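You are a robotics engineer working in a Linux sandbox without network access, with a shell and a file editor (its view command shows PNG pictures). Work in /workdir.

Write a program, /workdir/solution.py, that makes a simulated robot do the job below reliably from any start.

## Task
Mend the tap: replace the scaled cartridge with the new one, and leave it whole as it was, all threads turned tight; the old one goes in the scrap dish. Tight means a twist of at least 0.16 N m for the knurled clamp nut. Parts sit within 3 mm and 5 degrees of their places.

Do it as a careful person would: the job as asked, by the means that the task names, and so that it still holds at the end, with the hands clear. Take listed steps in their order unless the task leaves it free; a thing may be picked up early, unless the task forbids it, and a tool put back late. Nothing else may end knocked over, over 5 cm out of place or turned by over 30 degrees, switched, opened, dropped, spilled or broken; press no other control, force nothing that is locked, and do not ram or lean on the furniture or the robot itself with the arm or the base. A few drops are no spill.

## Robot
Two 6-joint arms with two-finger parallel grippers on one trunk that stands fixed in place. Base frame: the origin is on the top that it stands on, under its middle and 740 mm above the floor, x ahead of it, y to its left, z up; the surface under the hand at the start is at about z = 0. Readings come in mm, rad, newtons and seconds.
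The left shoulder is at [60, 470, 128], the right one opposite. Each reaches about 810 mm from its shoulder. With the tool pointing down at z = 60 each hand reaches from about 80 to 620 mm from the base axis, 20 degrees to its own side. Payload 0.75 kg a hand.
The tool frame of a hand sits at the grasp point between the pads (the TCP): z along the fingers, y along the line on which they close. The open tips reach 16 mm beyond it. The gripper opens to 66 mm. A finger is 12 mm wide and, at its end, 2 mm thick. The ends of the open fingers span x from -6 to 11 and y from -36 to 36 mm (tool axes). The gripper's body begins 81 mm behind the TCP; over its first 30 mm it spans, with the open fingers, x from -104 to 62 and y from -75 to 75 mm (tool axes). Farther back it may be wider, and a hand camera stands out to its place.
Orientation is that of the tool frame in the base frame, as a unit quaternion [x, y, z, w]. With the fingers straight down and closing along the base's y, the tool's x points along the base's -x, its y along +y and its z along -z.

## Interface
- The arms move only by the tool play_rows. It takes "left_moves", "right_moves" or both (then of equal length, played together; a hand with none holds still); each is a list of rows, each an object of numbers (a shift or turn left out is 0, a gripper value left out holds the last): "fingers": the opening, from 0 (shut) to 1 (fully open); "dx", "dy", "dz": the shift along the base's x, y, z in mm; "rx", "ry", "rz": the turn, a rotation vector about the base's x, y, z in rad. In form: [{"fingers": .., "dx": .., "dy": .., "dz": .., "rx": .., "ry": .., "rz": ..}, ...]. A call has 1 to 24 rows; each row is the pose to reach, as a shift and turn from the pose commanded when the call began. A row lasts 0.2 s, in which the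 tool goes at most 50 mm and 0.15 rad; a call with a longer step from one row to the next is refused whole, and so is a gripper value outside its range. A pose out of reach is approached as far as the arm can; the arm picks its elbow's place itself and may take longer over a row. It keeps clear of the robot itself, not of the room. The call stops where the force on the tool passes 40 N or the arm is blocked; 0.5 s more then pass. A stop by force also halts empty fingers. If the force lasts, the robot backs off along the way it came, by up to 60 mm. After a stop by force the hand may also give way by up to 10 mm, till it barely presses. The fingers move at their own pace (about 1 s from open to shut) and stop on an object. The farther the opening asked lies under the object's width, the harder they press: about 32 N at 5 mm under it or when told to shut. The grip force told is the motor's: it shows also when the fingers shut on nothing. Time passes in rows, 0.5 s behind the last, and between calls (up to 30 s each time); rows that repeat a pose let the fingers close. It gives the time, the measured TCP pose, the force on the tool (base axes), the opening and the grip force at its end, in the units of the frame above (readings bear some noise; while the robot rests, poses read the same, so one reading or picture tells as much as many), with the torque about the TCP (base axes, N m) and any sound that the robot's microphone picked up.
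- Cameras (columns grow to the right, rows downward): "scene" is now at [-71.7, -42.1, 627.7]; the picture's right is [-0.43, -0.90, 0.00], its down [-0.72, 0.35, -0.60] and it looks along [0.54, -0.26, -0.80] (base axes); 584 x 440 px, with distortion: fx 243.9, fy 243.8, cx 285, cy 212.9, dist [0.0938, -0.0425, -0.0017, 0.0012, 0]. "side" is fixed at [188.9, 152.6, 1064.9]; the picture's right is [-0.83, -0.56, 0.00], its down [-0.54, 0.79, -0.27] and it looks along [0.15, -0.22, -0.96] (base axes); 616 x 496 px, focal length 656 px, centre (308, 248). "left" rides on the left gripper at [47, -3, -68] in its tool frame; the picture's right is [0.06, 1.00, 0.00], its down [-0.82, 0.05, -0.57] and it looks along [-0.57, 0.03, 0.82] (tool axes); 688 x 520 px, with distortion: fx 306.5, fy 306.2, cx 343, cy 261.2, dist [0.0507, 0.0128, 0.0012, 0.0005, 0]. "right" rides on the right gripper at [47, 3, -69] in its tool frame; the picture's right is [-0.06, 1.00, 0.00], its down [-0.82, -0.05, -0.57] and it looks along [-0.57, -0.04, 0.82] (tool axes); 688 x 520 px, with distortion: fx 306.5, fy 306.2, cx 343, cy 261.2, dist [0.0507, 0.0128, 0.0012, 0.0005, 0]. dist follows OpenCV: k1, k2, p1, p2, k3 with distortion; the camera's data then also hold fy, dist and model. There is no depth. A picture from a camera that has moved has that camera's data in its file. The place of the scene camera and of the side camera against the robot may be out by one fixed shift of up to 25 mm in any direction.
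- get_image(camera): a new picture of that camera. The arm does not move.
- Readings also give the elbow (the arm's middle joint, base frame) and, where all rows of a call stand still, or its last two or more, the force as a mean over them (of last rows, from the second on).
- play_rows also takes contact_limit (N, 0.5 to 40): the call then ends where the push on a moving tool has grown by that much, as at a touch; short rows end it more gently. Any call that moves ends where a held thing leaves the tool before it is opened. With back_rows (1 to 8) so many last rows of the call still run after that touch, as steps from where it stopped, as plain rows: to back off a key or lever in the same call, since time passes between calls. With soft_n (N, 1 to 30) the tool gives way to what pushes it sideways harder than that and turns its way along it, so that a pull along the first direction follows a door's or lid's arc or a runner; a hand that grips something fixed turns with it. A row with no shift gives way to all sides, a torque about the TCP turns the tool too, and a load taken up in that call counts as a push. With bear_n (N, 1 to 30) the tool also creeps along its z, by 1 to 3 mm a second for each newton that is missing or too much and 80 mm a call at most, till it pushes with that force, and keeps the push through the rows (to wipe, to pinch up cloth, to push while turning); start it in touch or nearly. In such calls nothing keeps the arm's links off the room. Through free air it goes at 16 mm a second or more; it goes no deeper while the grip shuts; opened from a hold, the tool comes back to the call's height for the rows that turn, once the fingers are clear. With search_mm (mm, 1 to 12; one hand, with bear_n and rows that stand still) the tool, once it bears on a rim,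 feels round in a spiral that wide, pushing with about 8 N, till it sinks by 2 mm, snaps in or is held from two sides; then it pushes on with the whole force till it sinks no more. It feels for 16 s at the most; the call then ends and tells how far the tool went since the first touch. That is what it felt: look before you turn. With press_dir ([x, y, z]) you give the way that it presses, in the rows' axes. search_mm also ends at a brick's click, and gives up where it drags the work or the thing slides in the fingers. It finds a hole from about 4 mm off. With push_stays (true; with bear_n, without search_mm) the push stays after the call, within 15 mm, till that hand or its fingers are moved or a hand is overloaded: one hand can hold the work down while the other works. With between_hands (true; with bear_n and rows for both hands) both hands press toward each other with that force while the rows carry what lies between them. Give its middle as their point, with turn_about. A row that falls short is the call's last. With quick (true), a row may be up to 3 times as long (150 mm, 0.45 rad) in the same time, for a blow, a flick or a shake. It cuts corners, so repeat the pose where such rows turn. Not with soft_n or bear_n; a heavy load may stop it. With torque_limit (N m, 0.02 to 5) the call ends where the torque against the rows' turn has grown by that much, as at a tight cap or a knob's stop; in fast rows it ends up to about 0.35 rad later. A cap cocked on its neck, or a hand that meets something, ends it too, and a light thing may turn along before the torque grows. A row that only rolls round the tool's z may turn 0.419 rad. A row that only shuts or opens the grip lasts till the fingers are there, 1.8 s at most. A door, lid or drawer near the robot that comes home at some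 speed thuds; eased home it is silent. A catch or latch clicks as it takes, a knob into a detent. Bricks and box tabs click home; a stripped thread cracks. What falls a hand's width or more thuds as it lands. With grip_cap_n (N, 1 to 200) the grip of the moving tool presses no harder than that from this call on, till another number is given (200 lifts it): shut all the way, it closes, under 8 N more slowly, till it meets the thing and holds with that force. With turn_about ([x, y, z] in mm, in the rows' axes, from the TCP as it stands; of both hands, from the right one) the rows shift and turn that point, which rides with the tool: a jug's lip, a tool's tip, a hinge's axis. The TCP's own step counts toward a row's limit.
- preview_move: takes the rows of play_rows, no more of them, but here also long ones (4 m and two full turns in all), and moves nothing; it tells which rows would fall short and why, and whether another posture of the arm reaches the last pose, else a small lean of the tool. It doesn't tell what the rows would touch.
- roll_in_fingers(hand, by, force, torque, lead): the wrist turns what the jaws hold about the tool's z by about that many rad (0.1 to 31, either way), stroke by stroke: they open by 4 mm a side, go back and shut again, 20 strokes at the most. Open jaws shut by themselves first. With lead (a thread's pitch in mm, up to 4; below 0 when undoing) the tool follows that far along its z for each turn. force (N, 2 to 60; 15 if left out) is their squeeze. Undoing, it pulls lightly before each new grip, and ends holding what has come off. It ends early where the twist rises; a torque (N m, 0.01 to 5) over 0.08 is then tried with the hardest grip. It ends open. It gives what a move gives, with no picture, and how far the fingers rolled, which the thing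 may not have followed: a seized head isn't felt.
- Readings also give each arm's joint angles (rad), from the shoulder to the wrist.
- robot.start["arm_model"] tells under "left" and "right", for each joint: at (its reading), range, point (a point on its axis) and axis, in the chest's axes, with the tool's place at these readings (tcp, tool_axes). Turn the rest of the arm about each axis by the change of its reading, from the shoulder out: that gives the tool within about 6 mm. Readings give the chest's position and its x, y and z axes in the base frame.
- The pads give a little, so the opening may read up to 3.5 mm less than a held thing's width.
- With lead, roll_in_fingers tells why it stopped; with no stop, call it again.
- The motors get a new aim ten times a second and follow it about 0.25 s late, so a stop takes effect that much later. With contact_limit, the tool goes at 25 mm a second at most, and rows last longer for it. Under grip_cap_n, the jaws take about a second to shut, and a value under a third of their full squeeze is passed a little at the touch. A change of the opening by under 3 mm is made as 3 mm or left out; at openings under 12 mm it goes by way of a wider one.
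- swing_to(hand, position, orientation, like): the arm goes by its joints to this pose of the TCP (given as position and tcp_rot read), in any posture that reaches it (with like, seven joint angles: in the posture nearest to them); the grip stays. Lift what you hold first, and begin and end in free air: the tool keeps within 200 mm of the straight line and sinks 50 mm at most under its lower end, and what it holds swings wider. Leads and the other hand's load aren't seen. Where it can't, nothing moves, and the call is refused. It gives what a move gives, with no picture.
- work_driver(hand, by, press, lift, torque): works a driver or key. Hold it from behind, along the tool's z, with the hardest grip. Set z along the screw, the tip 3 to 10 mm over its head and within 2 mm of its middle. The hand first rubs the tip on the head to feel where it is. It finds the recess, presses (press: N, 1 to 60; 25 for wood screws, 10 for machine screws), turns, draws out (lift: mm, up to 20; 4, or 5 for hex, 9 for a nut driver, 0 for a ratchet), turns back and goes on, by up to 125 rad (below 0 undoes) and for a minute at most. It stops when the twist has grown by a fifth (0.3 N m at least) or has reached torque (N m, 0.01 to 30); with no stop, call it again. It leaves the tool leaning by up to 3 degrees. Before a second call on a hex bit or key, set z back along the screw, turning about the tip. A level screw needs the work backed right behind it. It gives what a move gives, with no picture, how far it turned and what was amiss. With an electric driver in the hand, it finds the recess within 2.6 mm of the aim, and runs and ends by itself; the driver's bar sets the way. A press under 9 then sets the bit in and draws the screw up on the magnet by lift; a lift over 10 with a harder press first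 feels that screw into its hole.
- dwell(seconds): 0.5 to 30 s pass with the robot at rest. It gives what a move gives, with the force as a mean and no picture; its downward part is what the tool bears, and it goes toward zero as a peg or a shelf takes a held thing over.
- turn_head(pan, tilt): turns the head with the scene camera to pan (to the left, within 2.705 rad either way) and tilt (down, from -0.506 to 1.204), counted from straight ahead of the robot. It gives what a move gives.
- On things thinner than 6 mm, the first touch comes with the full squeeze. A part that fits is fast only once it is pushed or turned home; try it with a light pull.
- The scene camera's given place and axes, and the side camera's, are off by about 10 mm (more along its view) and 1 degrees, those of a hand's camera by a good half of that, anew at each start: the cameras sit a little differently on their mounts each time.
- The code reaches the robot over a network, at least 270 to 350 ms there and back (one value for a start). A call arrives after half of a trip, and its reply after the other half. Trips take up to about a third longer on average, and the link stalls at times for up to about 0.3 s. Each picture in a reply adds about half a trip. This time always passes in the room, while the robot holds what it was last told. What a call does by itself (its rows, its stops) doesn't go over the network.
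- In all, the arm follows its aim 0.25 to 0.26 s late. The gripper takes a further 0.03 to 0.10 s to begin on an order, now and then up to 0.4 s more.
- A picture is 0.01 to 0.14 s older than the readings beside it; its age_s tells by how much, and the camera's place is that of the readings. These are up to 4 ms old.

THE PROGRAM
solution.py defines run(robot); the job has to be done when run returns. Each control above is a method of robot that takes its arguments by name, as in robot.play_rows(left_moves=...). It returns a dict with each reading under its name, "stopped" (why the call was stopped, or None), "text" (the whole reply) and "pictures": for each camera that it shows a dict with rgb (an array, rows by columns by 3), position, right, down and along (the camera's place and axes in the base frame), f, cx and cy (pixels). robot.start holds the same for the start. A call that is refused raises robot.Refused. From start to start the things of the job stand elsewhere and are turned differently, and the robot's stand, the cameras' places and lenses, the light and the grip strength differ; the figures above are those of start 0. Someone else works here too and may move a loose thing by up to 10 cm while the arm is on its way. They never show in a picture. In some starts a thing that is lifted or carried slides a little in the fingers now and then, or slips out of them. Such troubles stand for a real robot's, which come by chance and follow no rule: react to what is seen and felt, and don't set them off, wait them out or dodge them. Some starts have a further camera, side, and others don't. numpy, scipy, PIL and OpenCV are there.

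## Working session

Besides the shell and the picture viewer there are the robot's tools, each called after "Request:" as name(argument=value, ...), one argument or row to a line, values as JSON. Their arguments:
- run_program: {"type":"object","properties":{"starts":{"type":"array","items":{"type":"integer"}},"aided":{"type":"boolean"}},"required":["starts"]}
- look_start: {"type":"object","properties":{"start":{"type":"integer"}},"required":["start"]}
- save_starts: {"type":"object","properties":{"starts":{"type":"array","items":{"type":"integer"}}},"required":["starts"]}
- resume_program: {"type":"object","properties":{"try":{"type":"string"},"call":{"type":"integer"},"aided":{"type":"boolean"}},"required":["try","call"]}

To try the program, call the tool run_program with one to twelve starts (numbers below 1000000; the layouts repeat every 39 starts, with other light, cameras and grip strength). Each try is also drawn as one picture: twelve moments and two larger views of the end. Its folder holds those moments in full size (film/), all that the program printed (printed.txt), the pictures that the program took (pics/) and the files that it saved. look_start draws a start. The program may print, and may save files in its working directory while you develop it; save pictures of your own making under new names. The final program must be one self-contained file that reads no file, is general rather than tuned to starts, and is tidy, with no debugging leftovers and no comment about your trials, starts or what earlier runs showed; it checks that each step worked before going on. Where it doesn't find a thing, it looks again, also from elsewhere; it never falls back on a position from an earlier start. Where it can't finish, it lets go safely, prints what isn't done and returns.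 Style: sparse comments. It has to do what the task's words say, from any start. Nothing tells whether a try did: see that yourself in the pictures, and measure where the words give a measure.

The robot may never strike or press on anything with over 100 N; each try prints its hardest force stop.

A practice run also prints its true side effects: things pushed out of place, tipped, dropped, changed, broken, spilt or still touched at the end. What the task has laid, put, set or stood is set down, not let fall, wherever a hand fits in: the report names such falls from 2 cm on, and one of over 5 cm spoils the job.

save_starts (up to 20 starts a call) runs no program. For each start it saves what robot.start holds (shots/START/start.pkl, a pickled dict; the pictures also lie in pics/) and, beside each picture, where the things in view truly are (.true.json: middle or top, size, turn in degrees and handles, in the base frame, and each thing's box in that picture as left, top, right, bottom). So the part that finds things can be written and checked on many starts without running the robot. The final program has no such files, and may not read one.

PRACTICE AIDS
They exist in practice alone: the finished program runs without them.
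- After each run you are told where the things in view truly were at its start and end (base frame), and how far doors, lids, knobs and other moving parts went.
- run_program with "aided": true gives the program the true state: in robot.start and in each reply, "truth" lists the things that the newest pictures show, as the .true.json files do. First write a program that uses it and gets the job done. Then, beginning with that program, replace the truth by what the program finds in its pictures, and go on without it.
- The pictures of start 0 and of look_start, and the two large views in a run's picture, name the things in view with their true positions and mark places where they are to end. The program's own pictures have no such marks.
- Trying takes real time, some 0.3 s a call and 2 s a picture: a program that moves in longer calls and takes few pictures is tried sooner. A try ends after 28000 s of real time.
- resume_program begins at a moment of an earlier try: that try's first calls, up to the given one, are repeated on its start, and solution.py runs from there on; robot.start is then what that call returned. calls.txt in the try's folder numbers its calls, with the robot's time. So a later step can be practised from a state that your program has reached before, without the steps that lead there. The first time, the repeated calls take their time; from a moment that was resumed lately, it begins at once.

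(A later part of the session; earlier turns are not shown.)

```bash
cd /workdir && cmp solution.py runs/035_start228/solution.py && echo same; sed -n 420,900p solution.py
```

```text
same
                corners = finger_outline(self.width, side)
                line = np.concatenate([np.linspace(a, b, 8) for a, b in zip(corners, corners[1:])])
                uv = np.clip(self.project(line, mount), -2000, 2000)
                uv = np.r_[uv, [[uv[-1, 0], 2000], [side * 2000, 2000], [side * 2000, uv[0, 1]]]].astype(np.int32)
                cv2.fillPoly(free, [uv], 0)
                cv2.polylines(free, [uv], True, 0, 5)
        self.free = free.astype(np.float32)

    def without(self, shapes):
        """A copy in which some convex shapes count as out of view."""
        rest = copy(self)
        rest.free = self.free.copy()
        for points in shapes:
            hull = cv2.convexHull(np.clip(self.project(points), -3000, 3000).astype(np.int32))
            cv2.fillConvexPoly(rest.free, hull, 0)
            cv2.polylines(rest.free, [hull], True, 0, 7)
        return rest

    def normals(self, points, outward, along, camera):
        """Pixels of edge points, and the edge's normals in the picture."""
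        uv = self.project(points, camera)
        normal = unit(self.project(points + 0.2 * along, camera) - uv)[:, ::-1] * (1, -1)
        side = np.sign(((self.project(points + 0.2 * outward, camera) - uv) * normal).sum(1))
        return uv, normal * side[:, None]

    def find_edges(self, channel, uv, normal, reach, least):
        """The strongest rise of a channel along each normal, and the grey before and behind it."""
        steps = np.arange(-np.ceil(reach.max()) - 3, np.ceil(reach.max()) + 3.1, 0.5)
        line = uv[:, None] + normal[:, None] * steps[:, None]
        along = normal[:, None, ::-1] * (1, -1)
        profile = np.mean([sample(channel, line + along * k) for k in range(-2, 3)], 0)
        rise, steps = profile[:, 6:] - profile[:, :-6], steps[3:-3]
        best = np.where(np.abs(steps) <= reach[:, None], rise, -np.inf).argmax(1)
        a, b, c = (rise[np.arange(len(uv)), best + k] for k in (-1, 0, 1))
        found = uv + normal * (steps[best] + 0.25 * np.clip((a - c) / np.minimum(a - 2 * b + c, -1e-6), -2, 2))[:, None]
        good = (b > least) & (b >= a) & (b >= c)
        return found, good, sample(self.grey, found - 2.5 * normal), sample(self.grey, found + 2.5 * normal)

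    def find_rectangle(self, half, height, colour, yaws):
        """Searches the work top for a green, red or dark rectangle. Returns a score, and its place and yaw."""
        step = 3.0
        spots = grid(np.arange(60, 660, step), np.arange(-560, 560, step), [height])[:, :, 0]
        uv = self.project(spots)
        rgb = sample(self.rgb, uv)
        level = rgb.mean(-1) + 5
        green = np.clip(greenness(rgb) / level / 0.08 - 1, -1, 1)
        plain = (np.ptp(rgb, axis=-1) < 0.45 * level) & (level < 135)
        alike = {"green": green, "dark": np.where((green < 0) & ~plain, 0.1, -green),
                 "red": 1.5 * sample(self.likeness("red"), uv) - 0.5}[colour]
        alike = (alike * self.shows(uv)).astype(np.float32)
        span = np.arange(-np.ceil(norm(half) / step) - 6, np.ceil(norm(half) / step) + 7) * step
        best = (-1.0, None)
        for yaw in yaws:
            inside = (half - np.abs(grid(span, span) @ turn(2, yaw)[:2, :2])).min(-1)
            kernel = np.clip(inside / step, -1, 1) * (np.abs(inside) < 15)
            score = cv2.filter2D(alike, -1, (kernel / np.abs(kernel).sum()).astype(np.float32),
                                 borderType=cv2.BORDER_CONSTANT)
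            if score.max() > best[0]:
                best = score.max(), np.r_[spots.reshape(-1, 3)[score.argmax(), :2], yaw]
        return best


def in_sight(points, picture, blockers, margin=-0.15):
    shown = np.ones(len(points), bool)
    for part, pose in blockers:
        back = np.linalg.inv(pose)
        shown &= ~part.hides(apply(back, points), apply(back, picture.camera[None, :3, 3])[0], margin)
    return shown


def finger_outline(width, side):
    return (FINGER + (0, width / 2, 0)) * (1, side, 1)


def rectangle_outline(half, top, eye, count):
    """Points, outward and edge directions of the outline of a slab on the board, seen from eye."""
    points, outward = [], []
    for out in np.array([(1, 0), (0, 1), (-1, 0), (0, -1)]):
        line = half * (out + np.linspace(-0.96, 0.96, count)[:, None] * out[::-1])
        points.append(np.c_[line, np.full(count, BOARD_TOP if (eye[:2] - half * out) @ out > 0 else top)])
        outward += [np.r_[out, 0]] * count
    return np.vstack(points), np.array(outward), np.cross(UP, outward)


class Survey:
    """Kalman filter of the joints' offsets, the cameras' mounts and the places of board and tap."""

    OFFSET = {"left": slice(0, 6), "right": slice(12, 18)}
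    MOUNT = {"left": slice(6, 12), "right": slice(18, 24)}
    HEAD, BOARD, PLATE, SWAY = slice(24, 30), slice(30, 33), slice(33, 36), slice(36, 42)
    HAND_DOUBT = [0.025] * 6 + [7.0] * 3 + [0.007] * 3
    DOUBT = np.array(HAND_DOUBT * 2 + [20.0] * 3 + [0.02] * 3 + [60.0, 60.0, 0.3] * 2 + [8e-4] * 6)

    def __init__(self):
        self.x = np.zeros(len(self.DOUBT))
        self.cov = np.diag(self.DOUBT**2)

    @property
    def board(self):
        return flat(*self.x[self.BOARD])

    @property
    def plate(self):
        return flat(*self.x[self.PLATE])

    @property
    def tap(self):
        return self.plate @ flat(AXIS_ON_PLATE, 0, 0)

    def doubt_tap(self, mm):
        self.cov[self.PLATE, self.PLATE] += np.diag([mm, mm, mm / 100])**2

    def mount(self, arm, x=None):
        return nudged(arm.given_mount, (self.x if x is None else x)[self.MOUNT[arm.side]])

    def cameras(self, picture, x):
        """The camera's pose in the base, and in the frames of the things it is checked on."""
        arm = picture.arm
        if arm:
            mount = self.mount(arm, x)
            camera = arm.tool(picture.reading + x[self.OFFSET[arm.side]] + x[self.SWAY]) @ mount
        else:
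            mount = camera = nudged(camera_pose(picture.shot), x[self.HEAD])
        return {"base": camera, "fingers": mount, "board": np.linalg.inv(flat(*x[self.BOARD])) @ camera,
                "plate": np.linalg.inv(flat(*x[self.PLATE])) @ camera}

    def place(self, picture):
        cameras = self.cameras(picture, self.x)
        picture.camera = cameras["base"]
        picture.mask_fingers(cameras["fingers"])
        if picture.arm:
            picture.arm.offset = self.x[self.OFFSET[picture.arm.side]] + self.x[self.SWAY]
        return cameras

    def outline(self, picture, thing, camera):
        if thing == "board":
            points, outward, along = rectangle_outline(BOARD_HALF, BOARD_TOP, camera[:3, 3], 40)
            return points, -outward, along
        if thing == "plate":
            return rectangle_outline(PLATE_HALF, PLATE_TOP, camera[:3, 3], 25)
        points, outward, along = [], [], []
        for side in (-1, 1):
            corners = finger_outline(picture.width, side)
            inward = (0, -side, 0)
            for i, first, last, out in ((2, 0.7, 0.95, (1, 0, 0)), (3, 0.2, 0.8, inward), (4, 0.08, 0.55, inward)):
                way = corners[i + 1] - corners[i]
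                points += list(corners[i] + np.linspace(first, last, 6)[:, None] * way)
                outward += [out] * 6
                along += [unit(way)] * 6
        return np.array(points), np.array(outward, float), np.array(along)

    def misses(self, picture, marks):
        """How far the marked points lie from where they are seen, and how that changes with the state."""
        def at(x):
            cameras = self.cameras(picture, x)
            return np.concatenate([((picture.project(points, cameras[thing]) - uv) * normal).sum(1)
                                   for thing, (points, uv, normal) in marks.items()])
        miss, steps = at(self.x), 1e-3 * self.DOUBT
        return miss, np.array([at(self.x + step) - miss for step in np.diag(steps)]).T / steps

    def correct(self, picture, marks, prior, noise):
        mean, cov = prior
        for _ in range(3):
            miss, jac = self.misses(picture, marks)
            weight = 1 / (noise**2 + 2 * miss**2)
            known = np.linalg.inv(cov)
            self.cov = np.linalg.inv(known + jac.T @ (weight[:, None] * jac))
            self.x = self.x - self.cov @ (jac.T @ (weight * miss) + known @ (self.x - mean))

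    def marks(self, picture, things, least_reach, blockers):
        """Edges found near where the things' outlines should be, and the share of each that agrees."""
        cameras, marks, shares = self.place(picture), {}, {}
        for thing in things:
            points, outward, along = self.outline(picture, thing, cameras[thing])
            uv, normal = picture.normals(points, outward, along, cameras[thing])
            jac = self.misses(picture, {thing: (points, uv, normal)})[1]
            reach = np.clip(3 * np.sqrt(((jac @ self.cov) * jac).sum(1)), least_reach, 25)
            if thing == "fingers":
                found, good, before, _ = picture.find_edges(np.minimum(picture.grey, 95), uv, normal, reach, 14)
                shown, good = np.ones(len(uv), bool), good & (before < 70)
            else:
                found, good, before, behind = picture.find_edges(picture.green, uv, normal, reach, 4)
                shown = picture.shows(uv) & picture.shows(found)
                in_base = apply(picture.camera @ np.linalg.inv(cameras[thing]), points)
                shown &= in_sight(in_base, picture, blockers(), 1.5)
                good &= shown & ((thing == "plate") | (before > 0.9 * behind))
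            marks[thing] = points[good], found[good], normal[good]
            shares[thing] = (good & (norm(found - uv) < 1.5)).sum(), shown.sum()
        return marks, shares

    def update(self, picture, things=("board", "plate"), guess=None, blockers=list):
        """Takes in a picture. Returns how many outline points of each thing agree, of how many in view."""
        self.x[self.SWAY] = self.cov[self.SWAY] = self.cov[:, self.SWAY] = 0
        self.cov[self.SWAY, self.SWAY] = np.diag(self.DOUBT[self.SWAY]**2)
        prior = self.x.copy(), self.cov.copy()
        if guess:
            self.place(picture)
            marks = {}
            for thing, pose in guess.items():
                camera = np.linalg.inv(flat(*pose)) @ picture.camera
                points, outward, along = self.outline(picture, thing, camera)
                marks[thing] = (points, *picture.normals(points, outward, along, camera))
            self.correct(picture, marks, prior, 25.0)
        for least_reach, noise in ((6, 6.0), (4, 3.0), (3, 1.5), (2.5, 1.0)):
            self.correct(picture, self.marks(picture, things, least_reach, blockers)[0], prior, noise)
        return self.marks(picture, things, 2.5, blockers)[1]

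    def search_plate(self, picture):
        self.place(picture)
        yaws = self.x[self.PLATE][2] + np.radians(np.arange(-90, 90, 4))
        return picture.find_rectangle(PLATE_HALF, (BOARD_TOP + PLATE_TOP) / 2, "dark", yaws)


def circle(radius, z, count):
    return radius * turn(2, np.linspace(0, 2 * np.pi, count, endpoint=False))[..., 0] + z * UP


def box(half, bottom, top):
    return grid((-half[0], half[0]), (-half[1], half[1]), (bottom, top)).reshape(-1, 3)


class Part:
    """A round part, with its frame in the middle of its underside.

    solid: radius, bottom and top of its stacked cylinders; limb: the same, after a distance along x.
    edges: radius and height of circles that show; faces: the same, with the colour seen from above.
    seat: height of the underside on the tap; tip: how far above that the fingertips hold it.
    entry: height of the underside at which it meets its first close fit.
    ledge: radius and height at which fingertips can push it down; push: with what force.
    snaps: it is heard going home; least: the score of its outline from which it counts as seen.
    """

    def __init__(self, name, solid, edges=(), faces=(), seat=0, tip=0, entry=0, ledge=None, push=0, snaps=False,
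                 limb=(), least=0.4):
        self.name, self.edges, self.faces, self.seat, self.tip, self.entry = name, edges, faces, seat, tip, entry
        self.ledge, self.push, self.snaps, self.least = ledge, push, snaps, least
        self.solid, self.limb = np.array(solid, float), np.array(limb, float).reshape(-1, 4)
        self.blocks = np.vstack([np.insert(self.solid, 0, 0, 1), self.limb])
        self.radius, self.height = self.solid[:, 0].max(), self.solid[:, 2].max()
        self.thin = self.height < 10
        self.posts = np.array([(x, 0, radius, top) for x, radius, _, top in self.blocks])
        # The pose is counted from the tap while the part is on it.
        self.on_tap, self.pose, self.lost = False, None, False

    def put_on_tap(self):
        self.on_tap, self.pose = True, flat(0, 0, 0, self.seat)

    def laid(self, places, yaws):
        """Poses on its side, with the middle of its thickest piece over the places and its top toward the yaws."""
        axes = turn(2, yaws) @ turn(1, np.pi / 2)
        return frame(places + self.radius * UP - axes[..., 2] * self.solid[0, 2] / 2, axes)

    def reversed(self, pose):
        return pose @ frame(self.height * UP, turn(0, np.pi))

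    def shapes(self, pose, margin=0.0):
        return [apply(pose, np.vstack([circle(radius + margin, z, 16) for z in (bottom, top)]) + (x, 0, 0))
                for x, radius, bottom, top in self.blocks]

    def hides(self, points, eye, margin=-0.15):
        ray = eye - points
        hidden = np.zeros(len(points), bool)
        for x, radius, bottom, top in self.blocks:
            start = points[:, :2] - (x, 0)
            nearest = -(start * ray[:, :2]).sum(1) / ((ray[:, :2]**2).sum(1) + 1e-9)
            ends = np.sort((np.array([[bottom + 0.2], [top - 0.2]]) - points[:, 2]) / (ray[:, 2] + 1e-9), 0)
            t = np.clip(nearest, np.maximum(ends[0], 0), ends[1])
            hidden |= (ends[1] > 0) & (norm(start + t[:, None] * ray[:, :2]) < radius + margin)
        return hidden

    def outline(self, pose, eye):
        eye = (eye - pose[:3, 3]) @ pose[:3, :3]
        points = [circle(radius, z, int(12 + 2 * radius)) for radius, z in self.edges]
        along = [unit(np.cross(UP, ring)) for ring in points]
        for radius, bottom, top in self.solid:
            if norm(eye[:2]) > 1.05 * radius and top - bottom > 5:
                z = np.linspace(bottom + 1.5, top - 1.5, int((top - bottom) / 4))
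                for side in (-1, 1):
                    out = turn(2, heading(eye) + side * np.arccos(radius / norm(eye[:2])))[:, 0]
                    points.append(radius * out + z[:, None] * UP)
                    along.append(np.tile(UP, (len(z), 1)))
        points, along = np.vstack(points), np.vstack(along)
        shown = ~self.hides(points, eye)
        return apply(pose, points[shown]), along[shown] @ pose[:3, :3].T

    def match(self, picture, pose, moves, pivot, others=()):
        """Scores the outline after each move (a shift and a turn about the pivot)."""
        eye = picture.camera[:3, 3]
        points, along = self.outline(pose, eye)
        shown = in_sight(points, picture, others)
        if shown.sum() < 8:
            return np.zeros(len(moves))
        points, along = points[shown], along[shown]
        normal = picture.normals(points, unit(np.cross(along, points - eye)), along, picture.camera)[1]
        uv = picture.project(points + moves[:, None, :3] + np.cross(moves[:, None, 3:], points - pivot))
        apart = np.sort(np.abs(((uv - uv[len(uv) // 2]) * normal).sum(-1)).max(1))
        across = normal * np.clip(0.6 * apart[min(len(apart) - 1, 4)], 1.0, 4.0)
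        contrast = norm(sample(picture.root, uv + across) - sample(picture.root, uv - across))
        shown = picture.shows(uv)
        return (shown * contrast / (contrast + 1.0)).sum(1) / np.maximum(shown.sum(1), 0.5 * len(points) + 1)

    def fit(self, picture, pose, ways, pivot=None, first=9, others=(), leads=3):
        """Searches along the ways (each the largest move), finer and finer. Returns the pose and its score."""
        ways, pivot = np.array(ways, float), pose[:3, 3] if pivot is None else pivot
        steps = grid(*[np.linspace(-1, 1, first)] * len(ways)).reshape(-1, len(ways))
        scores = self.match(picture, pose, steps @ ways, pivot, others) - 1e-4 * norm(steps)
        finer, found = ways * 2.4 / (first - 1), []
        for i in {*np.argsort(-scores)[:leads], *[len(steps) // 2] * (leads > 1)}:
            move = steps[i] @ ways
            moved = frame(pivot + move[:3], from_rotvec(move[3:])) @ frame(-pivot) @ pose
            if np.abs(finer * (1, 1, 1, 30, 30, 30)).max() < 0.08:
                found.append((moved, scores[i]))
            else:
                found.append(self.fit(picture, moved, finer, pivot + move[:3], 5, others, 1))
        return max(found, key=lambda result: result[1])

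    def colour_match(self, picture, poses, rings=None):
        """For each pose, how well the faces' colours agree, and how much of them is in view."""
        agree, shown = [], []
        for radius, z, colour in rings or self.faces:
            if lying(poses).any():
                points = circle(2, z - 8, 12) - (radius, 0, 0)
            else:
                points = circle(radius, z * upright(poses).all(), 12)
            uv = picture.project(apply(poses, points))
            shown.append(picture.shows(uv))
            agree.append(sample(picture.likeness(colour), uv) * shown[-1])
        return np.mean(agree, (0, -1)) / np.maximum(np.mean(shown, (0, -1)), 0.4), np.mean(shown, (0, -1))

    def search(self, pictures, places):
        """Scores places for the part standing there, with the board round it."""
        poses, total, views = frame(places), 0.0, 0.0
        for picture in pictures:
            agree, shown = self.colour_match(picture, poses)
            round_it = self.colour_match(picture, poses, [(self.radius + 5, self.solid[0, 2], "green")])[0]
            total, views = total + shown * agree * np.minimum(0.3 + round_it, 0.8 + 0.2 * round_it), views + shown
        return total / np.maximum(views, 0.6 + 0.1 * len(pictures))


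def lever_turn(picture, pose):
    """By how much the lever is turned from the pose, told by the red and the blue dot on it; else zero."""
    span = np.arange(-16, 16.1, 0.25)
    points = grid(span, span, [24.3])[:, :, 0]
    rgb = sample(picture.rgb, picture.project(apply(pose, points)))
    dots = []
    for channel in (0, 2):
        tint = (rgb[..., channel] - np.delete(rgb, channel, -1).max(-1)) / (rgb.mean(-1) + 25)
        peaks = cv2.GaussianBlur(tint, (0, 0), 5) - cv2.GaussianBlur(tint, (0, 0), 16)
        peaks[norm(points[..., :2]) > 12] = 0
        near = norm(points - points.reshape(-1, 3)[peaks.argmax()]) < 5.5
        low, high = np.percentile(tint[near], (25, 90))
        if high - low < 0.1:
            return 0.0
        dots.append(points[near & (tint > (low + high) / 2)].mean(0))
    return wrap(heading(dots[0] - dots[1]) + np.pi / 2) if 11 < norm(dots[0] - dots[1]) < 15.5 else 0.0


def make_cartridge(name, body, boss):
    return Part(name, [(15, 0, 36), (10, 36, 51), (5, 51, 74)],
                [(15, 0), (15, 36), (10, 36), (10, 51), (5, 51), (5, 74)],
                [(12.5, 36, body), (12.5, 26, body), (7.5, 51, boss), (2, 73, "brass")],
                seat=98, tip=24, entry=116, ledge=(12, 36), push=25, least=0.33)


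def make_parts():
    return [
        Part("tap", [(26, PLATE_TOP, 98), (19, 98, 116)], limb=[(x, 16, 76, 96) for x in range(36, 109, 12)]),
        Part("lever", [(24, 0, 20.5), (20, 20.5, 24.3)], [(24, 0), (24, 20.5), (20, 24.3)], [(15, 24.3, "not green")],
             seat=160, tip=4, entry=172, ledge=(8, 24.3), push=30, snaps=True,
             limb=[(x, 13, 14 + x / 6, 25 + x / 6) for x in range(26, 87, 10)]),
        Part("shroud", [(26, 0, 60.8), (25.6, 60.8, 61.4)], [(24, 0), (26, 0), (25.6, 61.4), (8.2, 61.4)],
             [(13, 61.4, "not green"), (22, 61.4, "not green")],
             seat=98, tip=30, entry=145, ledge=(15, 61.4), push=30, snaps=True, least=0.33),
        Part("limiter ring", [(14.9, 0, 8)], [(14.9, 0), (14.9, 8), (5.7, 8)], [(8, 8, "red"), (12.5, 8, "red")],
             seat=149, tip=3, entry=172, ledge=(9, 8), push=10),
        Part("clamp nut", [(22.8, 0, 41.2)], [(19, 0), (22.8, 0), (22.8, 41.2), (11, 41.2)],
             [(14, 41, "brass"), (20, 41, "brass")], seat=104, tip=16, entry=116),
        Part("thrust collar", [(14.9, 0, 8)], [(14.9, 0), (14.9, 8), (10.9, 8)], [(13, 8, "white")],
             seat=134, tip=3.5, entry=149, ledge=(12, 8), push=10),
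        make_cartridge("old cartridge", "tan", "tan"), make_cartridge("new cartridge", "blue", "white"),
        Part("scrap dish", [(70, 0, 12)], faces=[(25, 4, "red"), (45, 6, "red")])]


# Things stand in the way as posts: x, y, radius, top.
PLATE_POSTS = [(x, y, 42, 23) for x in (-25, 20, 65) for y in (-30, 30)]
POLE = [(0, 0, 60, 700)]
DISH_FLOOR = 12.0


def placed(pose, posts):
    posts = np.array(posts, float).reshape(-1, 4)
    return np.c_[apply(pose, posts[:, :3] * (1, 1, 0))[:, :2], posts[:, 2], posts[:, 3] + pose[2, 3]]


def hand_points(opening):
    fingers = [(x, side * (opening / 2 + out), TIP - back)
               for back in (0, 15, 30, 50, 70) for x in (-1 - 0.36 * back, 9 + 0.35 * back)
               for out in (0.1 * back, 3 + 0.5 * back) for side in (-1, 1)]
    camera = [(x, y, -58) for x in (35, 66) for y in (-24, 0, 24)]
    body = [(x, y, -81) for x in np.linspace(-104, 62, 5) for y in np.linspace(-75, 75, 5)]
    return np.array(fingers + camera + body, float)


def load_points(part, in_hand):
    handle = [(x + radius, y, bottom) for x, radius, bottom, _ in part.limb[::2] for y in (-radius, radius)]
    return apply(in_hand, [*circle(part.radius, 0, 8), (0, 0, 0), part.height * UP, *handle])


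def clearance(arm, q, points, posts, board):
    """Least distance of hand and forearm from the posts and from what stands round the board."""
    elbow, wrist, tool = arm.links(q)
    limb = [wrist + (tool[..., :3, 3] - wrist) * t for t in (0.2, 0.45)]
    limb += [wrist + (elbow - wrist) * t for t in np.linspace(0, 1, 8)]
    p = np.concatenate([apply(tool, points), np.stack(limb, -2)], -2).astype(np.float32)
    thick = np.r_[np.zeros(len(points)), np.full(len(limb), 42.0)]
    least = np.full(p.shape[:-1], np.inf)
    for x, y, radius, top in posts:
        least = np.minimum(least, np.maximum(np.hypot(p[..., 0] - x, p[..., 1] - y) - radius, p[..., 2] - top))
    local = apply(np.linalg.inv(board), p)
    behind = 0.87 * (BOARD_HALF[0] + 15 + 0.55 * local[..., 2] - local[..., 0])
    beside = np.maximum(BOARD_HALF[1] + 25 - np.abs(local[..., 1]), local[..., 2] - 120)
    beside = np.where(thick > 0, np.inf, beside)
    return (np.minimum(least, np.minimum(behind, beside)) - thick).min(-1)


def grasp_pose(part, pose, yaw, tilt):
    axes = downward(yaw + lying(pose) * wrap(2 * (heading(pose[:3, 2]) - yaw)) / 2, tilt)
    tips = pose[:3, 3] + pose[:3, 2] * (part.tip + 5 * np.abs(np.sin(tilt))[..., None]) - 6 * lying(pose) * UP
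    return frame(tips - axes @ PAD, axes)


def within_reach(arm, pose):
    wrist = pose[:3, 3] - arm.hand * pose[:3, 2] - arm.shoulder
    most = np.sqrt(max((arm.upper + arm.fore - 9)**2 - wrist[2]**2, 1e4))
    return shifted(pose, -unit(wrist * (1, 1, 0)) * max(0.0, norm(wrist[:2]) - most))


def route(arm, goal, points, posts, board):
    """Joint rows to a pose: the lowest way that keeps clear, or else the clearest."""
    ends = np.array([arm.q, arm.joints(goal)])
    wanted = min(18.0, 0.75 * clearance(arm, ends, points, posts, board).min() - 0.5)
    top, best = max(arm.pose[2, 3], goal[2, 3]), (-np.inf, -np.inf, None)
    for height, lift_start, lift_end in [(top, 0, 0), (top, 1, 1)] + [
            (top + more, *lifts) for more in (25, 60, 110, 170, 240) for lifts in ((0, 1), (1, 0), (1, 1))]:
        stops = [ends[0]]
        for pose, q, lifted, order in ((arm.pose, ends[0], lift_start, 1), (goal, ends[1], lift_end, -1)):
            if lifted and height > pose[2, 3] + 3:
                for rise in np.linspace(0, height - pose[2, 3], 4)[1:][::order]:
                    stops.append(arm.joints(within_reach(arm, shifted(pose, rise * UP)), q[5]))
        rows = arm.sweep(*stops, ends[1])
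        dense = np.concatenate([np.linspace(a, b, 4)[1:] for a, b in zip([ends[0]] + rows, rows)])
        if arm.spare(dense).min() < min(0.05, arm.spare(ends).min() - 0.01):
            continue
        room = clearance(arm, dense, points, posts, board).min()
        if room >= wanted:
            return rows
        best = max(best, (room - 0.2 * len(rows), room, rows), key=lambda found: found[0])
    if best[1] < min(wanted - 3.0, 3.0):
        raise Mishap("no clear way for the " + arm.side + " hand")
    return best[2]


TILTS = np.radians([0, 4, 8, 12, 16, 21, 27])
ALL_ROUND = np.radians(np.arange(0, 360, 30))
RIGHTING_TILT = np.radians(-40)
ALONG_X, ALONG_Y, ALONG_Z, ABOUT_X, ABOUT_Y, ABOUT_Z = np.eye(6)
ROCKING = [0.18 * ABOUT_X, 0.18 * ABOUT_Y]
CLEAR_HEIGHT = 80.0
NEAR, FAR = 8.0, 60.0
LEAST_COLOUR = 0.45


class Bench:
    """Knows where things stand, looks at them, and moves the hands between them."""

    def __init__(self, robot):
        self.robot = robot
        self.arms = [Arm(robot, side) for side in ("left", "right")]
        self.survey = Survey()
        self.parts = make_parts()
        self.body, self.lever, self.shroud, self.ring, self.nut, self.collar, self.old, self.new, self.dish = self.parts
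```

View /workdir/runs/035_start228/film.png

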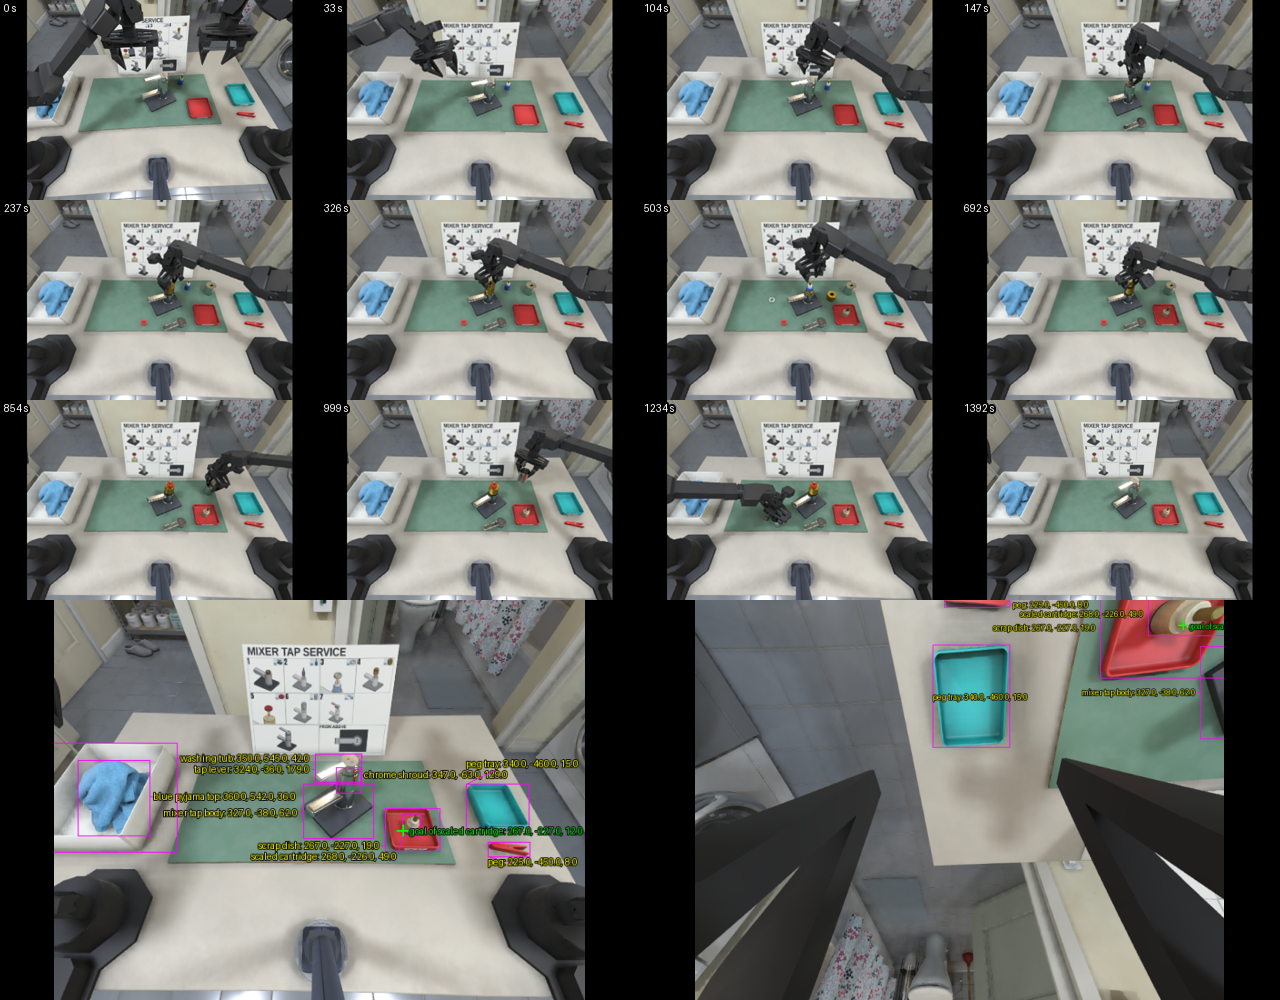

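```bash
cd /workdir && sed -n 900,1300p solution.py
```

```text
        self.body, self.lever, self.shroud, self.ring, self.nut, self.collar, self.old, self.new, self.dish = self.parts
        for part in self.parts[:7]:
            part.put_on_tap()
        self.facing_known = False
        self.arm = self.held = self.in_hand = self.around = None

    def where(self, part):
        if part is self.held:
            return self.arm.pose @ self.in_hand
        return self.survey.tap @ part.pose if part.on_tap else part.pose

    def standing(self, without=None):
        return [(part, self.where(part)) for part in self.parts if part is not without and part.pose is not None]

    def stack_top(self, without=None):
        return max(p.pose[2, 3] + p.height for p in self.parts if p.on_tap and p not in (without, self.held))

    def on_axis(self, part, height):
        """The part's pose at a height over the tap, in line with what it has to pass."""
        guide = (self.new if self.new.on_tap and part in (self.collar, self.ring, self.lever) else self.body).pose
        place = guide[:2, 3] + guide[:2, 2] * (min(height, part.entry) - guide[2, 3])
        return self.survey.tap @ flat(*place, 0, height)

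    def posts(self, without=None, column=True):
        posts = [POLE, placed(self.survey.tap, PLATE_POSTS)]
        if not self.facing_known:
            posts.append(placed(self.survey.plate, [(0, 0, 125, 200)]))
        for part, pose in self.standing(without):
            if part is not self.held and (column or not part.on_tap or part is self.body):
                posts.append(placed(pose, part.posts if column or not part.on_tap else part.posts[2:]))
        return np.vstack(posts)

    def home(self, arm):
        return frame(arm.shoulder + (240, 0, 200), downward(0.0))

    def nearest_arm(self, place):
        return min(self.arms, key=lambda arm: norm(arm.shoulder - place))

    def use(self, arm):
        if self.arm not in (arm, None):
            self.travel(self.home(self.arm))
        self.arm = arm

    def travel(self, pose, opening=None):
        arm = self.arm
        if not arm.in_step:
            arm.swing(shifted(arm.tool(arm.reading), 5 * UP))
        points = hand_points(max(arm.width, opening or 0))
        if self.held:
            points = np.vstack([points, load_points(self.held, self.in_hand)])
        higher = shifted(arm.pose, np.outer(np.arange(0, 100, 4), UP))
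        room = clearance(arm, arm.joints(higher), points, self.posts(), self.survey.board)
        if room[0] < 2 and room.max() > 8:
            arm.slide(within_reach(arm, higher[(room > 8).argmax()]))
        arm.follow(route(arm, pose, points, self.posts(), self.survey.board), opening)

    def picture(self, arm=None):
        camera = arm.side if arm else "scene"
        return Picture(self.robot.get_image(camera=camera)["pictures"][camera], arm)

    def take_in(self, picture, things=("board", "plate"), search=False):
        """Updates the survey; if the tap is in view but not where it was, it is sought. True if it is seen."""
        survey, first = self.survey, 0
        x, cov = survey.x, survey.cov
        blockers = self.standing if self.facing_known else list
        for doubt in [FAR] if search else [0, NEAR, FAR]:
            survey.x, survey.cov = x.copy(), cov.copy()
            survey.doubt_tap(0 if search else doubt)
            guess = {"plate": survey.search_plate(picture)[1]} if doubt == FAR else None
            agree, shown = survey.update(picture, things, guess, blockers)["plate"]
            if not doubt:
                if shown < 24 or agree > 0.45 * shown:
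                    return shown >= 15 and agree > 0.45 * shown
                first = agree
            elif agree > max(20 + doubt / 6, first + 12, 0.55 * shown):
                return True
        survey.x, survey.cov = x, cov
        survey.doubt_tap(2.0)
        survey.place(picture)
        return False

    def look(self):
        """Takes a picture with the hand at work, and keeps track of the things in it."""
        self.survey.doubt_tap(1.0)
        picture = self.picture(self.arm)
        self.take_in(picture)
        for part, pose in self.standing(self.held):
            if not part.on_tap and (part.lost or self.is_gone(part, picture)):
                part.lost = True
                self.find(part, [picture], pose[:3, 3])
        return picture

    def is_gone(self, part, picture):
        bare, shown = part.colour_match(picture, part.pose, [(radius, z, "green") for radius, z, _ in part.faces])
        return bare > 0.8 and shown > 0.8

    def viewpoints(self, arm, centre, count):
        """Poses that show a place in postures as different as can be."""
        rng, n = np.random.default_rng(1), 1500
        outward = heading(centre - arm.shoulder)
        lean = outward + rng.normal(0, 0.7, n)
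        axes = turn(2, lean) @ turn(1, -rng.uniform(0, 0.6, n)) @ downward(outward - lean + rng.uniform(-1.9, 1.9, n))
        sight = unit(np.c_[rng.uniform(-0.4, -0.22, n), rng.uniform(-0.2, 0.2, n), np.ones(n)])
        sight = sight * rng.uniform(240, 370, (n, 1)) + arm.given_mount[:3, 3]
        poses = frame(centre - (axes @ sight[..., None])[..., 0], axes)
        q = arm.joints(poses)
        room = clearance(arm, q, hand_points(FULL_OPEN), self.posts(), self.survey.board)
        good = np.flatnonzero((arm.spare(q) > 0.2) & (room > 35) & (poses[:, 2, 3] > 130))
        if len(good) < count:
            return []
        chosen = [good[np.argmax(np.minimum(room[good], 75) - 30 * np.abs(q[good, 5]))]]
        while len(chosen) < count:
            apart = norm((q[good, None] - q[chosen]) * (2, 1.5, 1, 1.5, 1.5, 0.6)).min(1)
            chosen.append(good[apart.argmax()])
        return poses[chosen[:1] + sorted(chosen[1:], key=lambda i: q[i, 5])]

    def overview(self):
        survey = self.survey
        for pan, tilt in ((0.0, 0.95), (0.3, 1.05), (-0.3, 0.85)):
            self.robot.turn_head(pan=pan, tilt=tilt)
            picture = self.picture()
            survey.place(picture)
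            board = picture.find_rectangle(BOARD_HALF, BOARD_TOP, "green", np.radians(np.arange(-30, 31, 2)))[1]
            plate = survey.search_plate(picture)[1]
            survey.x[Survey.BOARD], survey.x[Survey.PLATE] = board, plate
            if survey.update(picture, guess={"board": board, "plate": plate})["plate"][0] >= 35:
                return picture
            survey.__init__()
        raise Trouble("the tap was not found")

    def calibrate(self):
        """Looks at tap and board from many sides, to learn where the hands and the things truly are."""
        for arm in self.arms:
            arm.swing(self.home(arm))
        pictures, everything = [self.overview()], ("board", "plate", "fingers")
        for arm in sorted(self.arms, key=lambda a: -norm(a.shoulder - self.survey.tap[:3, 3])):
            self.use(arm)
            seen = 0
            for pose in self.viewpoints(arm, self.survey.plate[:3, 3] + PLATE_TOP * UP, 8):
                self.travel(pose)
                picture = self.picture(arm)
                if self.take_in(picture, everything, search=seen < 2):
                    pictures.append(picture)
                    seen += 1
                if seen == 3 and not self.facing_known:
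                    self.find_facing(pictures[-3:])
            if seen < 4:
                raise Trouble("the " + arm.side + " hand's camera did not find the tap")
        self.survey.cov = np.diag(Survey.DOUBT**2)
        for picture in pictures:
            self.take_in(picture, everything if picture.arm else everything[:2])
        for picture in pictures:
            self.survey.place(picture)
        for part in (self.dish, self.new):
            if not self.find(part, pictures):
                self.seek(part, self.survey.board[:3, 3])
        return True

    def find_facing(self, pictures):
        """The plate looks the same from both ends; the column stands nearer to one."""
        scores = []
        for _ in range(2):
            self.survey.x[Survey.PLATE][2] += np.pi
            for picture in pictures:
                self.survey.place(picture)
            scores.append(sum(part.fit(picture, self.where(part), [3 * ALONG_X, 3 * ALONG_Y], first=5)[1]
                              for picture in pictures for part in (self.lever, self.shroud)))
        self.survey.x[Survey.PLATE][2] += np.pi * (scores[0] > scores[1])
        self.facing_known = True

    def measure(self, part, picture, pose, ways, pivot=None, first=9, leads=3):
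        """The part's pose near the given one, and a score that is zero if it isn't there."""
        pose, outline = part.fit(picture, pose, ways, pivot, first, self.standing(part), leads)
        colour = part.colour_match(picture, pose)[0]
        spin = lever_turn(picture, pose) if part is self.lever else 0.0
        if outline < part.least or colour < LEAST_COLOUR:
            return pose, 0.0
        return pose @ flat(0, 0, spin), outline

    def measure_anyhow(self, part, picture, pose):
        """The same for a part that may have fallen over."""
        ways = [8 * ALONG_X, 8 * ALONG_Y]
        found = [self.measure(part, picture, pose, ways)]
        if part.height > 1.5 * part.radius:
            found.append(self.measure(part, picture, part.reversed(pose), ways))
            found += [self.measure(part, picture, laid, ways + [0.3 * ABOUT_Z], pose[:3, 3], 7, 1)
                      for laid in part.laid(pose[:3, 3], ALL_ROUND)]
        return max(found, key=lambda result: result[1] + 0.03 * upright(result[0]))

    def confirm(self, part, picture, across=7.0, height=0.0):
        """Whether a standing part is seen about where it should be; notes its place."""
        pose = self.where(part)
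        ways = [across * ALONG_X, across * ALONG_Y] + [0.15 * ABOUT_Z] * int(lying(pose))
        if part.on_tap and part in (self.old, self.new):
            pose, ways = self.on_axis(part, pose[2, 3]), ROCKING
        pose, score = self.measure(part, picture, pose, ways + [height * ALONG_Z] * (height > 0))
        if score:
            part.pose = np.linalg.inv(self.survey.tap) @ pose if part.on_tap else pose
        return score > 0

    def expect(self, part, picture, across=7.0, height=0.0):
        part.lost = not self.confirm(part, picture, across, height)
        if part.lost:
            raise Mishap("the " + part.name + " isn't where it should be")

    def unexplained(self, picture, *ignored):
        """The picture without the things whose places are known."""
        shapes = [apply(self.survey.plate, box(PLATE_HALF, BOARD_TOP, PLATE_TOP))]
        for part, pose in self.standing():
            if part not in ignored and not part.lost:
                shapes += [apply(pose, box(DISH_HALF, 0, 18))] if part is self.dish else part.shapes(pose, 2.0)
        return picture.without(shapes)

    def stands_free(self, part, picture, pose):
        """Whether most of the part is in view, and bare board shows round its outline."""
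        uv, shapes = picture.project(self.board_points(2.0)), part.shapes(pose)
        near = picture.without(shapes).shows(uv) & ~picture.without(part.shapes(pose, 6.0)).shows(uv)
        shown = min(part.colour_match(picture, pose)[1], picture.shows(picture.project(shapes[0])).mean())
        return shown > 0.7 and (sample(picture.likeness("green"), uv) * near).sum() > 0.8 * max(near.sum(), 70)

    def board_points(self, step, border=0.0):
        local = grid(*[np.arange(border - half, half - border + 1, step) for half in BOARD_HALF], [BOARD_TOP])
        return apply(self.survey.board, local.reshape(-1, 3))

    def find(self, part, pictures, near=None):
        """Searches pictures for a loose part standing on the board."""
        if part is self.dish:
            return self.find_dish(pictures)
        places, pictures = self.board_points(3.0, 5.0), [self.unexplained(picture, part) for picture in pictures]
        if near is not None:
            places = places[norm(places - near) < 150]
        if len(pictures) == 1:
            places = places[unit(pictures[0].camera[:3, 3] - places)[:, 2] > 0.68]
        scores = part.search(pictures, places)
        yaw = heading((self.survey.tap if part.pose is None else part.pose)[:3, 0])
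        for _ in range(4):
            if scores.max(initial=0) < 0.3:
                break
            close = norm(places - places[scores.argmax()]) < part.radius
            pose = flat(*places[close & (scores > 0.93 * scores.max())].mean(0)[:2], yaw, BOARD_TOP)
            sure = len(pictures) > 1
            if not sure:
                pose, score = self.measure_anyhow(part, pictures[0], pose)
                sure = score > part.least + 0.09 and self.stands_free(part, pictures[0], pose)
            if sure:
                part.on_tap, part.pose, part.lost = False, pose, False
                return True
            scores[close] = 0
        return False

    def find_dish(self, pictures):
        found = [picture.find_rectangle(DISH_HALF, 26, "red", np.radians(np.arange(0, 90, 6))) for picture in pictures]
        best = np.argmax([score for score, _ in found])
        pose = flat(*found[best][1], BOARD_TOP)
        seen = found[best][0] > 0.22 and self.dish.colour_match(pictures[best], pose)[0] > LEAST_COLOUR
        if seen:
            self.dish.pose, self.dish.lost = pose, False
        return seen

    def find_on_tap(self, part, picture):
        ways = [10 * ALONG_Z, 0.25 * ABOUT_X, 0.25 * ABOUT_Y]
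        pose, score = self.measure(part, picture, self.on_axis(part, part.seat + 7), ways, first=11)
        if score:
            part.on_tap, part.pose, part.lost = True, levelled(np.linalg.inv(self.survey.tap) @ pose), False
        return score > 0

    def locate(self, part):
        if part.lost:
            near, picture = self.where(part)[:3, 3] * (1, 1, 0), self.look()
            at_tap = part.edges and norm(near - self.survey.tap[:3, 3]) < 60
            if part.lost and not (at_tap and self.find_on_tap(part, picture)):
                self.seek(part, near + BOARD_TOP * UP, at_tap)

    def seek(self, part, near, at_tap=False):
        """Looks for a part from several sides, first near a place, then all over the board."""
        centres = [near] + list(apply(self.survey.board, [(0, y, BOARD_TOP) for y in (-220, 0, 220)]))
        for centre in centres:
            self.use(self.nearest_arm(centre))
            for pose in self.viewpoints(self.arm, centre, 3):
                self.travel(pose, FULL_OPEN)
                picture = self.look()
                if at_tap and self.find_on_tap(part, picture) or self.find(part, [picture]):
                    return
        raise Trouble("the " + part.name + " was not found")

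    def look_in_hand(self):
        picture, part, tool = self.look(), self.held, self.arm.pose
        x, y, z = np.c_[tool[:3, :3].T, np.zeros((3, 3))]
        pitch, best = np.roll(y, 3), 0.0
        # A turn in the fingers is believed only where it fits clearly better.
        for ways in ([4 * x, y, 4 * z], [4 * x, y, 4 * z, 0.1 * pitch], [10 * x, 10 * z, 0.3 * pitch]):
            pose, score = self.measure(part, picture, self.where(part), ways, self.arm.tips, 7)
            if score > best + 0.015 + 0.25 / part.height:
                best, self.in_hand = score, np.linalg.inv(tool) @ pose
        if not best:
            raise Mishap("the " + part.name + " isn't seen between the fingers")
        return picture


THREAD_LENGTH, THREAD_TURN = 4.6, 19.0
STROKE = 5.6
SNUG, TIGHT = 0.2, 0.36
FIRM, FIRMEST = 25.0, 30.0
NUT_GRIP = np.array([1.5, 0.0, TIP])


class Job(Bench):
    """Takes the tap apart and builds it up again."""

    wound = 0.0

    def clear_height(self, part, on_tap):
        """The height at which fingertips, or a held part, pass over the part's place."""
        return max(self.stack_top(part), self.rest(part) + part.height) + 10 if on_tap else CLEAR_HEIGHT + 13

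    def rest(self, part):
        """The height at which a part comes to rest when it is put on."""
        return part.seat + THREAD_LENGTH * (part is self.nut)

    def lifts(self, part, on_tap):
        """How far above its grasp the hand must be to leave the place, empty and loaded."""
        foot = part.seat if on_tap else BOARD_TOP
        return (self.clear_height(part, on_tap) - foot - part.tip,
                self.stack_top(part) + 10 - foot if on_tap else CLEAR_HEIGHT)

    def opening(self, part):
        return min(FULL_OPEN, 2 * part.radius + 18)

    def workable(self, arm, part, poses, on_tap, grasps, room):
        """Whether the hand has reach and room for these grasps of the part, and to rise from there."""
        posts, points = self.posts(part, column=not on_tap), hand_points(self.opening(part))
        q = arm.joints(np.stack([grasps, shifted(grasps, max(self.lifts(part, on_tap)) * UP)]))
        good = (arm.spare(q) > room / 120).all(0)
        good &= apply(grasps, points[points[:, 2] < -30])[..., 2].min(-1) > BOARD_TOP + room
        good[good] = (clearance(arm, q[:, good], points, posts, self.survey.board) > room).all(0)
        if len(part.limb):
            fingers = apply(np.linalg.inv(poses) @ grasps, points[points[:, 2] > -30])
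            good &= (norm(fingers[..., None, :2] - part.posts[2:, :2]) - part.limb[:, 1]).min((-1, -2)) > 0.4 * room
        return good

    def ways_to_grip(self, part, outward, steep):
        """Yaws and tilts of the hand, and what speaks against each."""
        source = self.where(part)
        yaws, tilts = outward + np.radians(np.arange(-150, 151, 15)), TILTS if steep else TILTS[TILTS < 0.3]
        if lying(source):
            yaws, tilts = heading(source[:3, 2]) + np.array([0, np.pi]), [RIGHTING_TILT, -0.35, 0, 0.3]
        elif not upright(source):
            tilts = [RIGHTING_TILT]
        yaw, tilt = grid(yaws, tilts).reshape(-1, 2).T
        cost = 250 * np.abs(tilt) + 10 * wrap(yaw - outward)**2
        return yaw, tilt, cost + 20 * np.cos(yaw - heading(source[:3, 0])) * (part is self.lever)

    def plan(self, part, targets, costs, onto_tap=False, arms=None, steep=False, room=12.0):
        """The cheapest hand, grasp and target with which a part can be carried, or None."""
        source, best = self.where(part), None
        steep = steep or not (part.on_tap or onto_tap)
        for arm in arms or self.arms:
            yaw, tilt, cost = self.ways_to_grip(part, heading(source[:3, 3] - arm.shoulder), steep)
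            grasps = grasp_pose(part, source, yaw, tilt)
            ways = np.flatnonzero(self.workable(arm, part, source, part.on_tap, grasps, room))
            total = cost[ways, None] + 15 * (arm is not self.arm) + costs
            total += 0.2 * np.maximum(norm(targets[:, :3, 3] - arm.shoulder) - 480, 0)
            order = np.argsort(total, axis=None)
            for batch in np.array_split(order, len(order) // 400 + 1):
                i, j = np.unravel_index(batch, total.shape)
                at_target = targets[j] @ np.linalg.inv(source) @ grasps[ways[i]]
                good = self.workable(arm, part, targets[j], onto_tap, at_target, room)
                if good.any():
                    i, j = i[good][0], j[good][0]
                    if best is None or total[i, j] < best[0]:
                        best = total[i, j], arm, yaw[ways[i]], tilt[ways[i]], targets[j]
                    break
        return best and best[1:]

    def gaps(self, part, spots):
        own, posts = apply(spots, part.posts[:, :3] * (1, 1, 0))[..., :2], self.posts(part)
        return (norm(own[:, :, None] - posts[:, :2]) - posts[:, 2] - part.posts[:, 2, None]).min((1, 2))

    def free_spots(self, part, step=15.0):
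        """Places on the board where a part can stand, and what speaks against each."""
        spots = frame(self.board_points(step, 40.0), turn(2, heading(self.survey.tap[:3, 0])))
        gap = self.gaps(part, spots)
        costs = 0.1 * norm(spots[:, :2, 3] - self.survey.tap[:2, 3]) + 1.5 * np.maximum(65 - gap, 0)
        if part is not self.new and not self.new.on_tap:
            own = apply(spots, part.posts[:, :3] * (1, 1, 0))[..., :2]
            costs += 1.5 * np.maximum(130 - norm(own - self.new.pose[:2, 3]).min(1), 0)
        return spots[gap > 22], costs[gap > 22]

    def any_spots(self, part):
        """The same with the part turned any way or, as a last resort, on its side."""
        spots, costs = self.free_spots(part, 25.0)
        places, yaws = spots[:, None, :3, 3], heading(self.survey.tap[:3, 0]) + ALL_ROUND
        poses = np.concatenate([frame(places, turn(2, yaws)), part.laid(places, yaws)], 1)
        extra = np.r_[40 * np.abs(wrap(ALL_ROUND)), np.full(len(yaws), 1e3)]
        return poses.reshape(-1, 4, 4), np.ravel(costs[:, None] + extra)

    def plan_righting(self, part):
        """A plan that stands a fallen part up, or lays it so that it can be stood up next."""
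        spots, costs = self.any_spots(part)
        laid = part.laid(np.zeros(3), 0.0)
        grasps = spots @ np.linalg.inv(laid) @ grasp_pose(part, laid, 0.0, RIGHTING_TILT)
```

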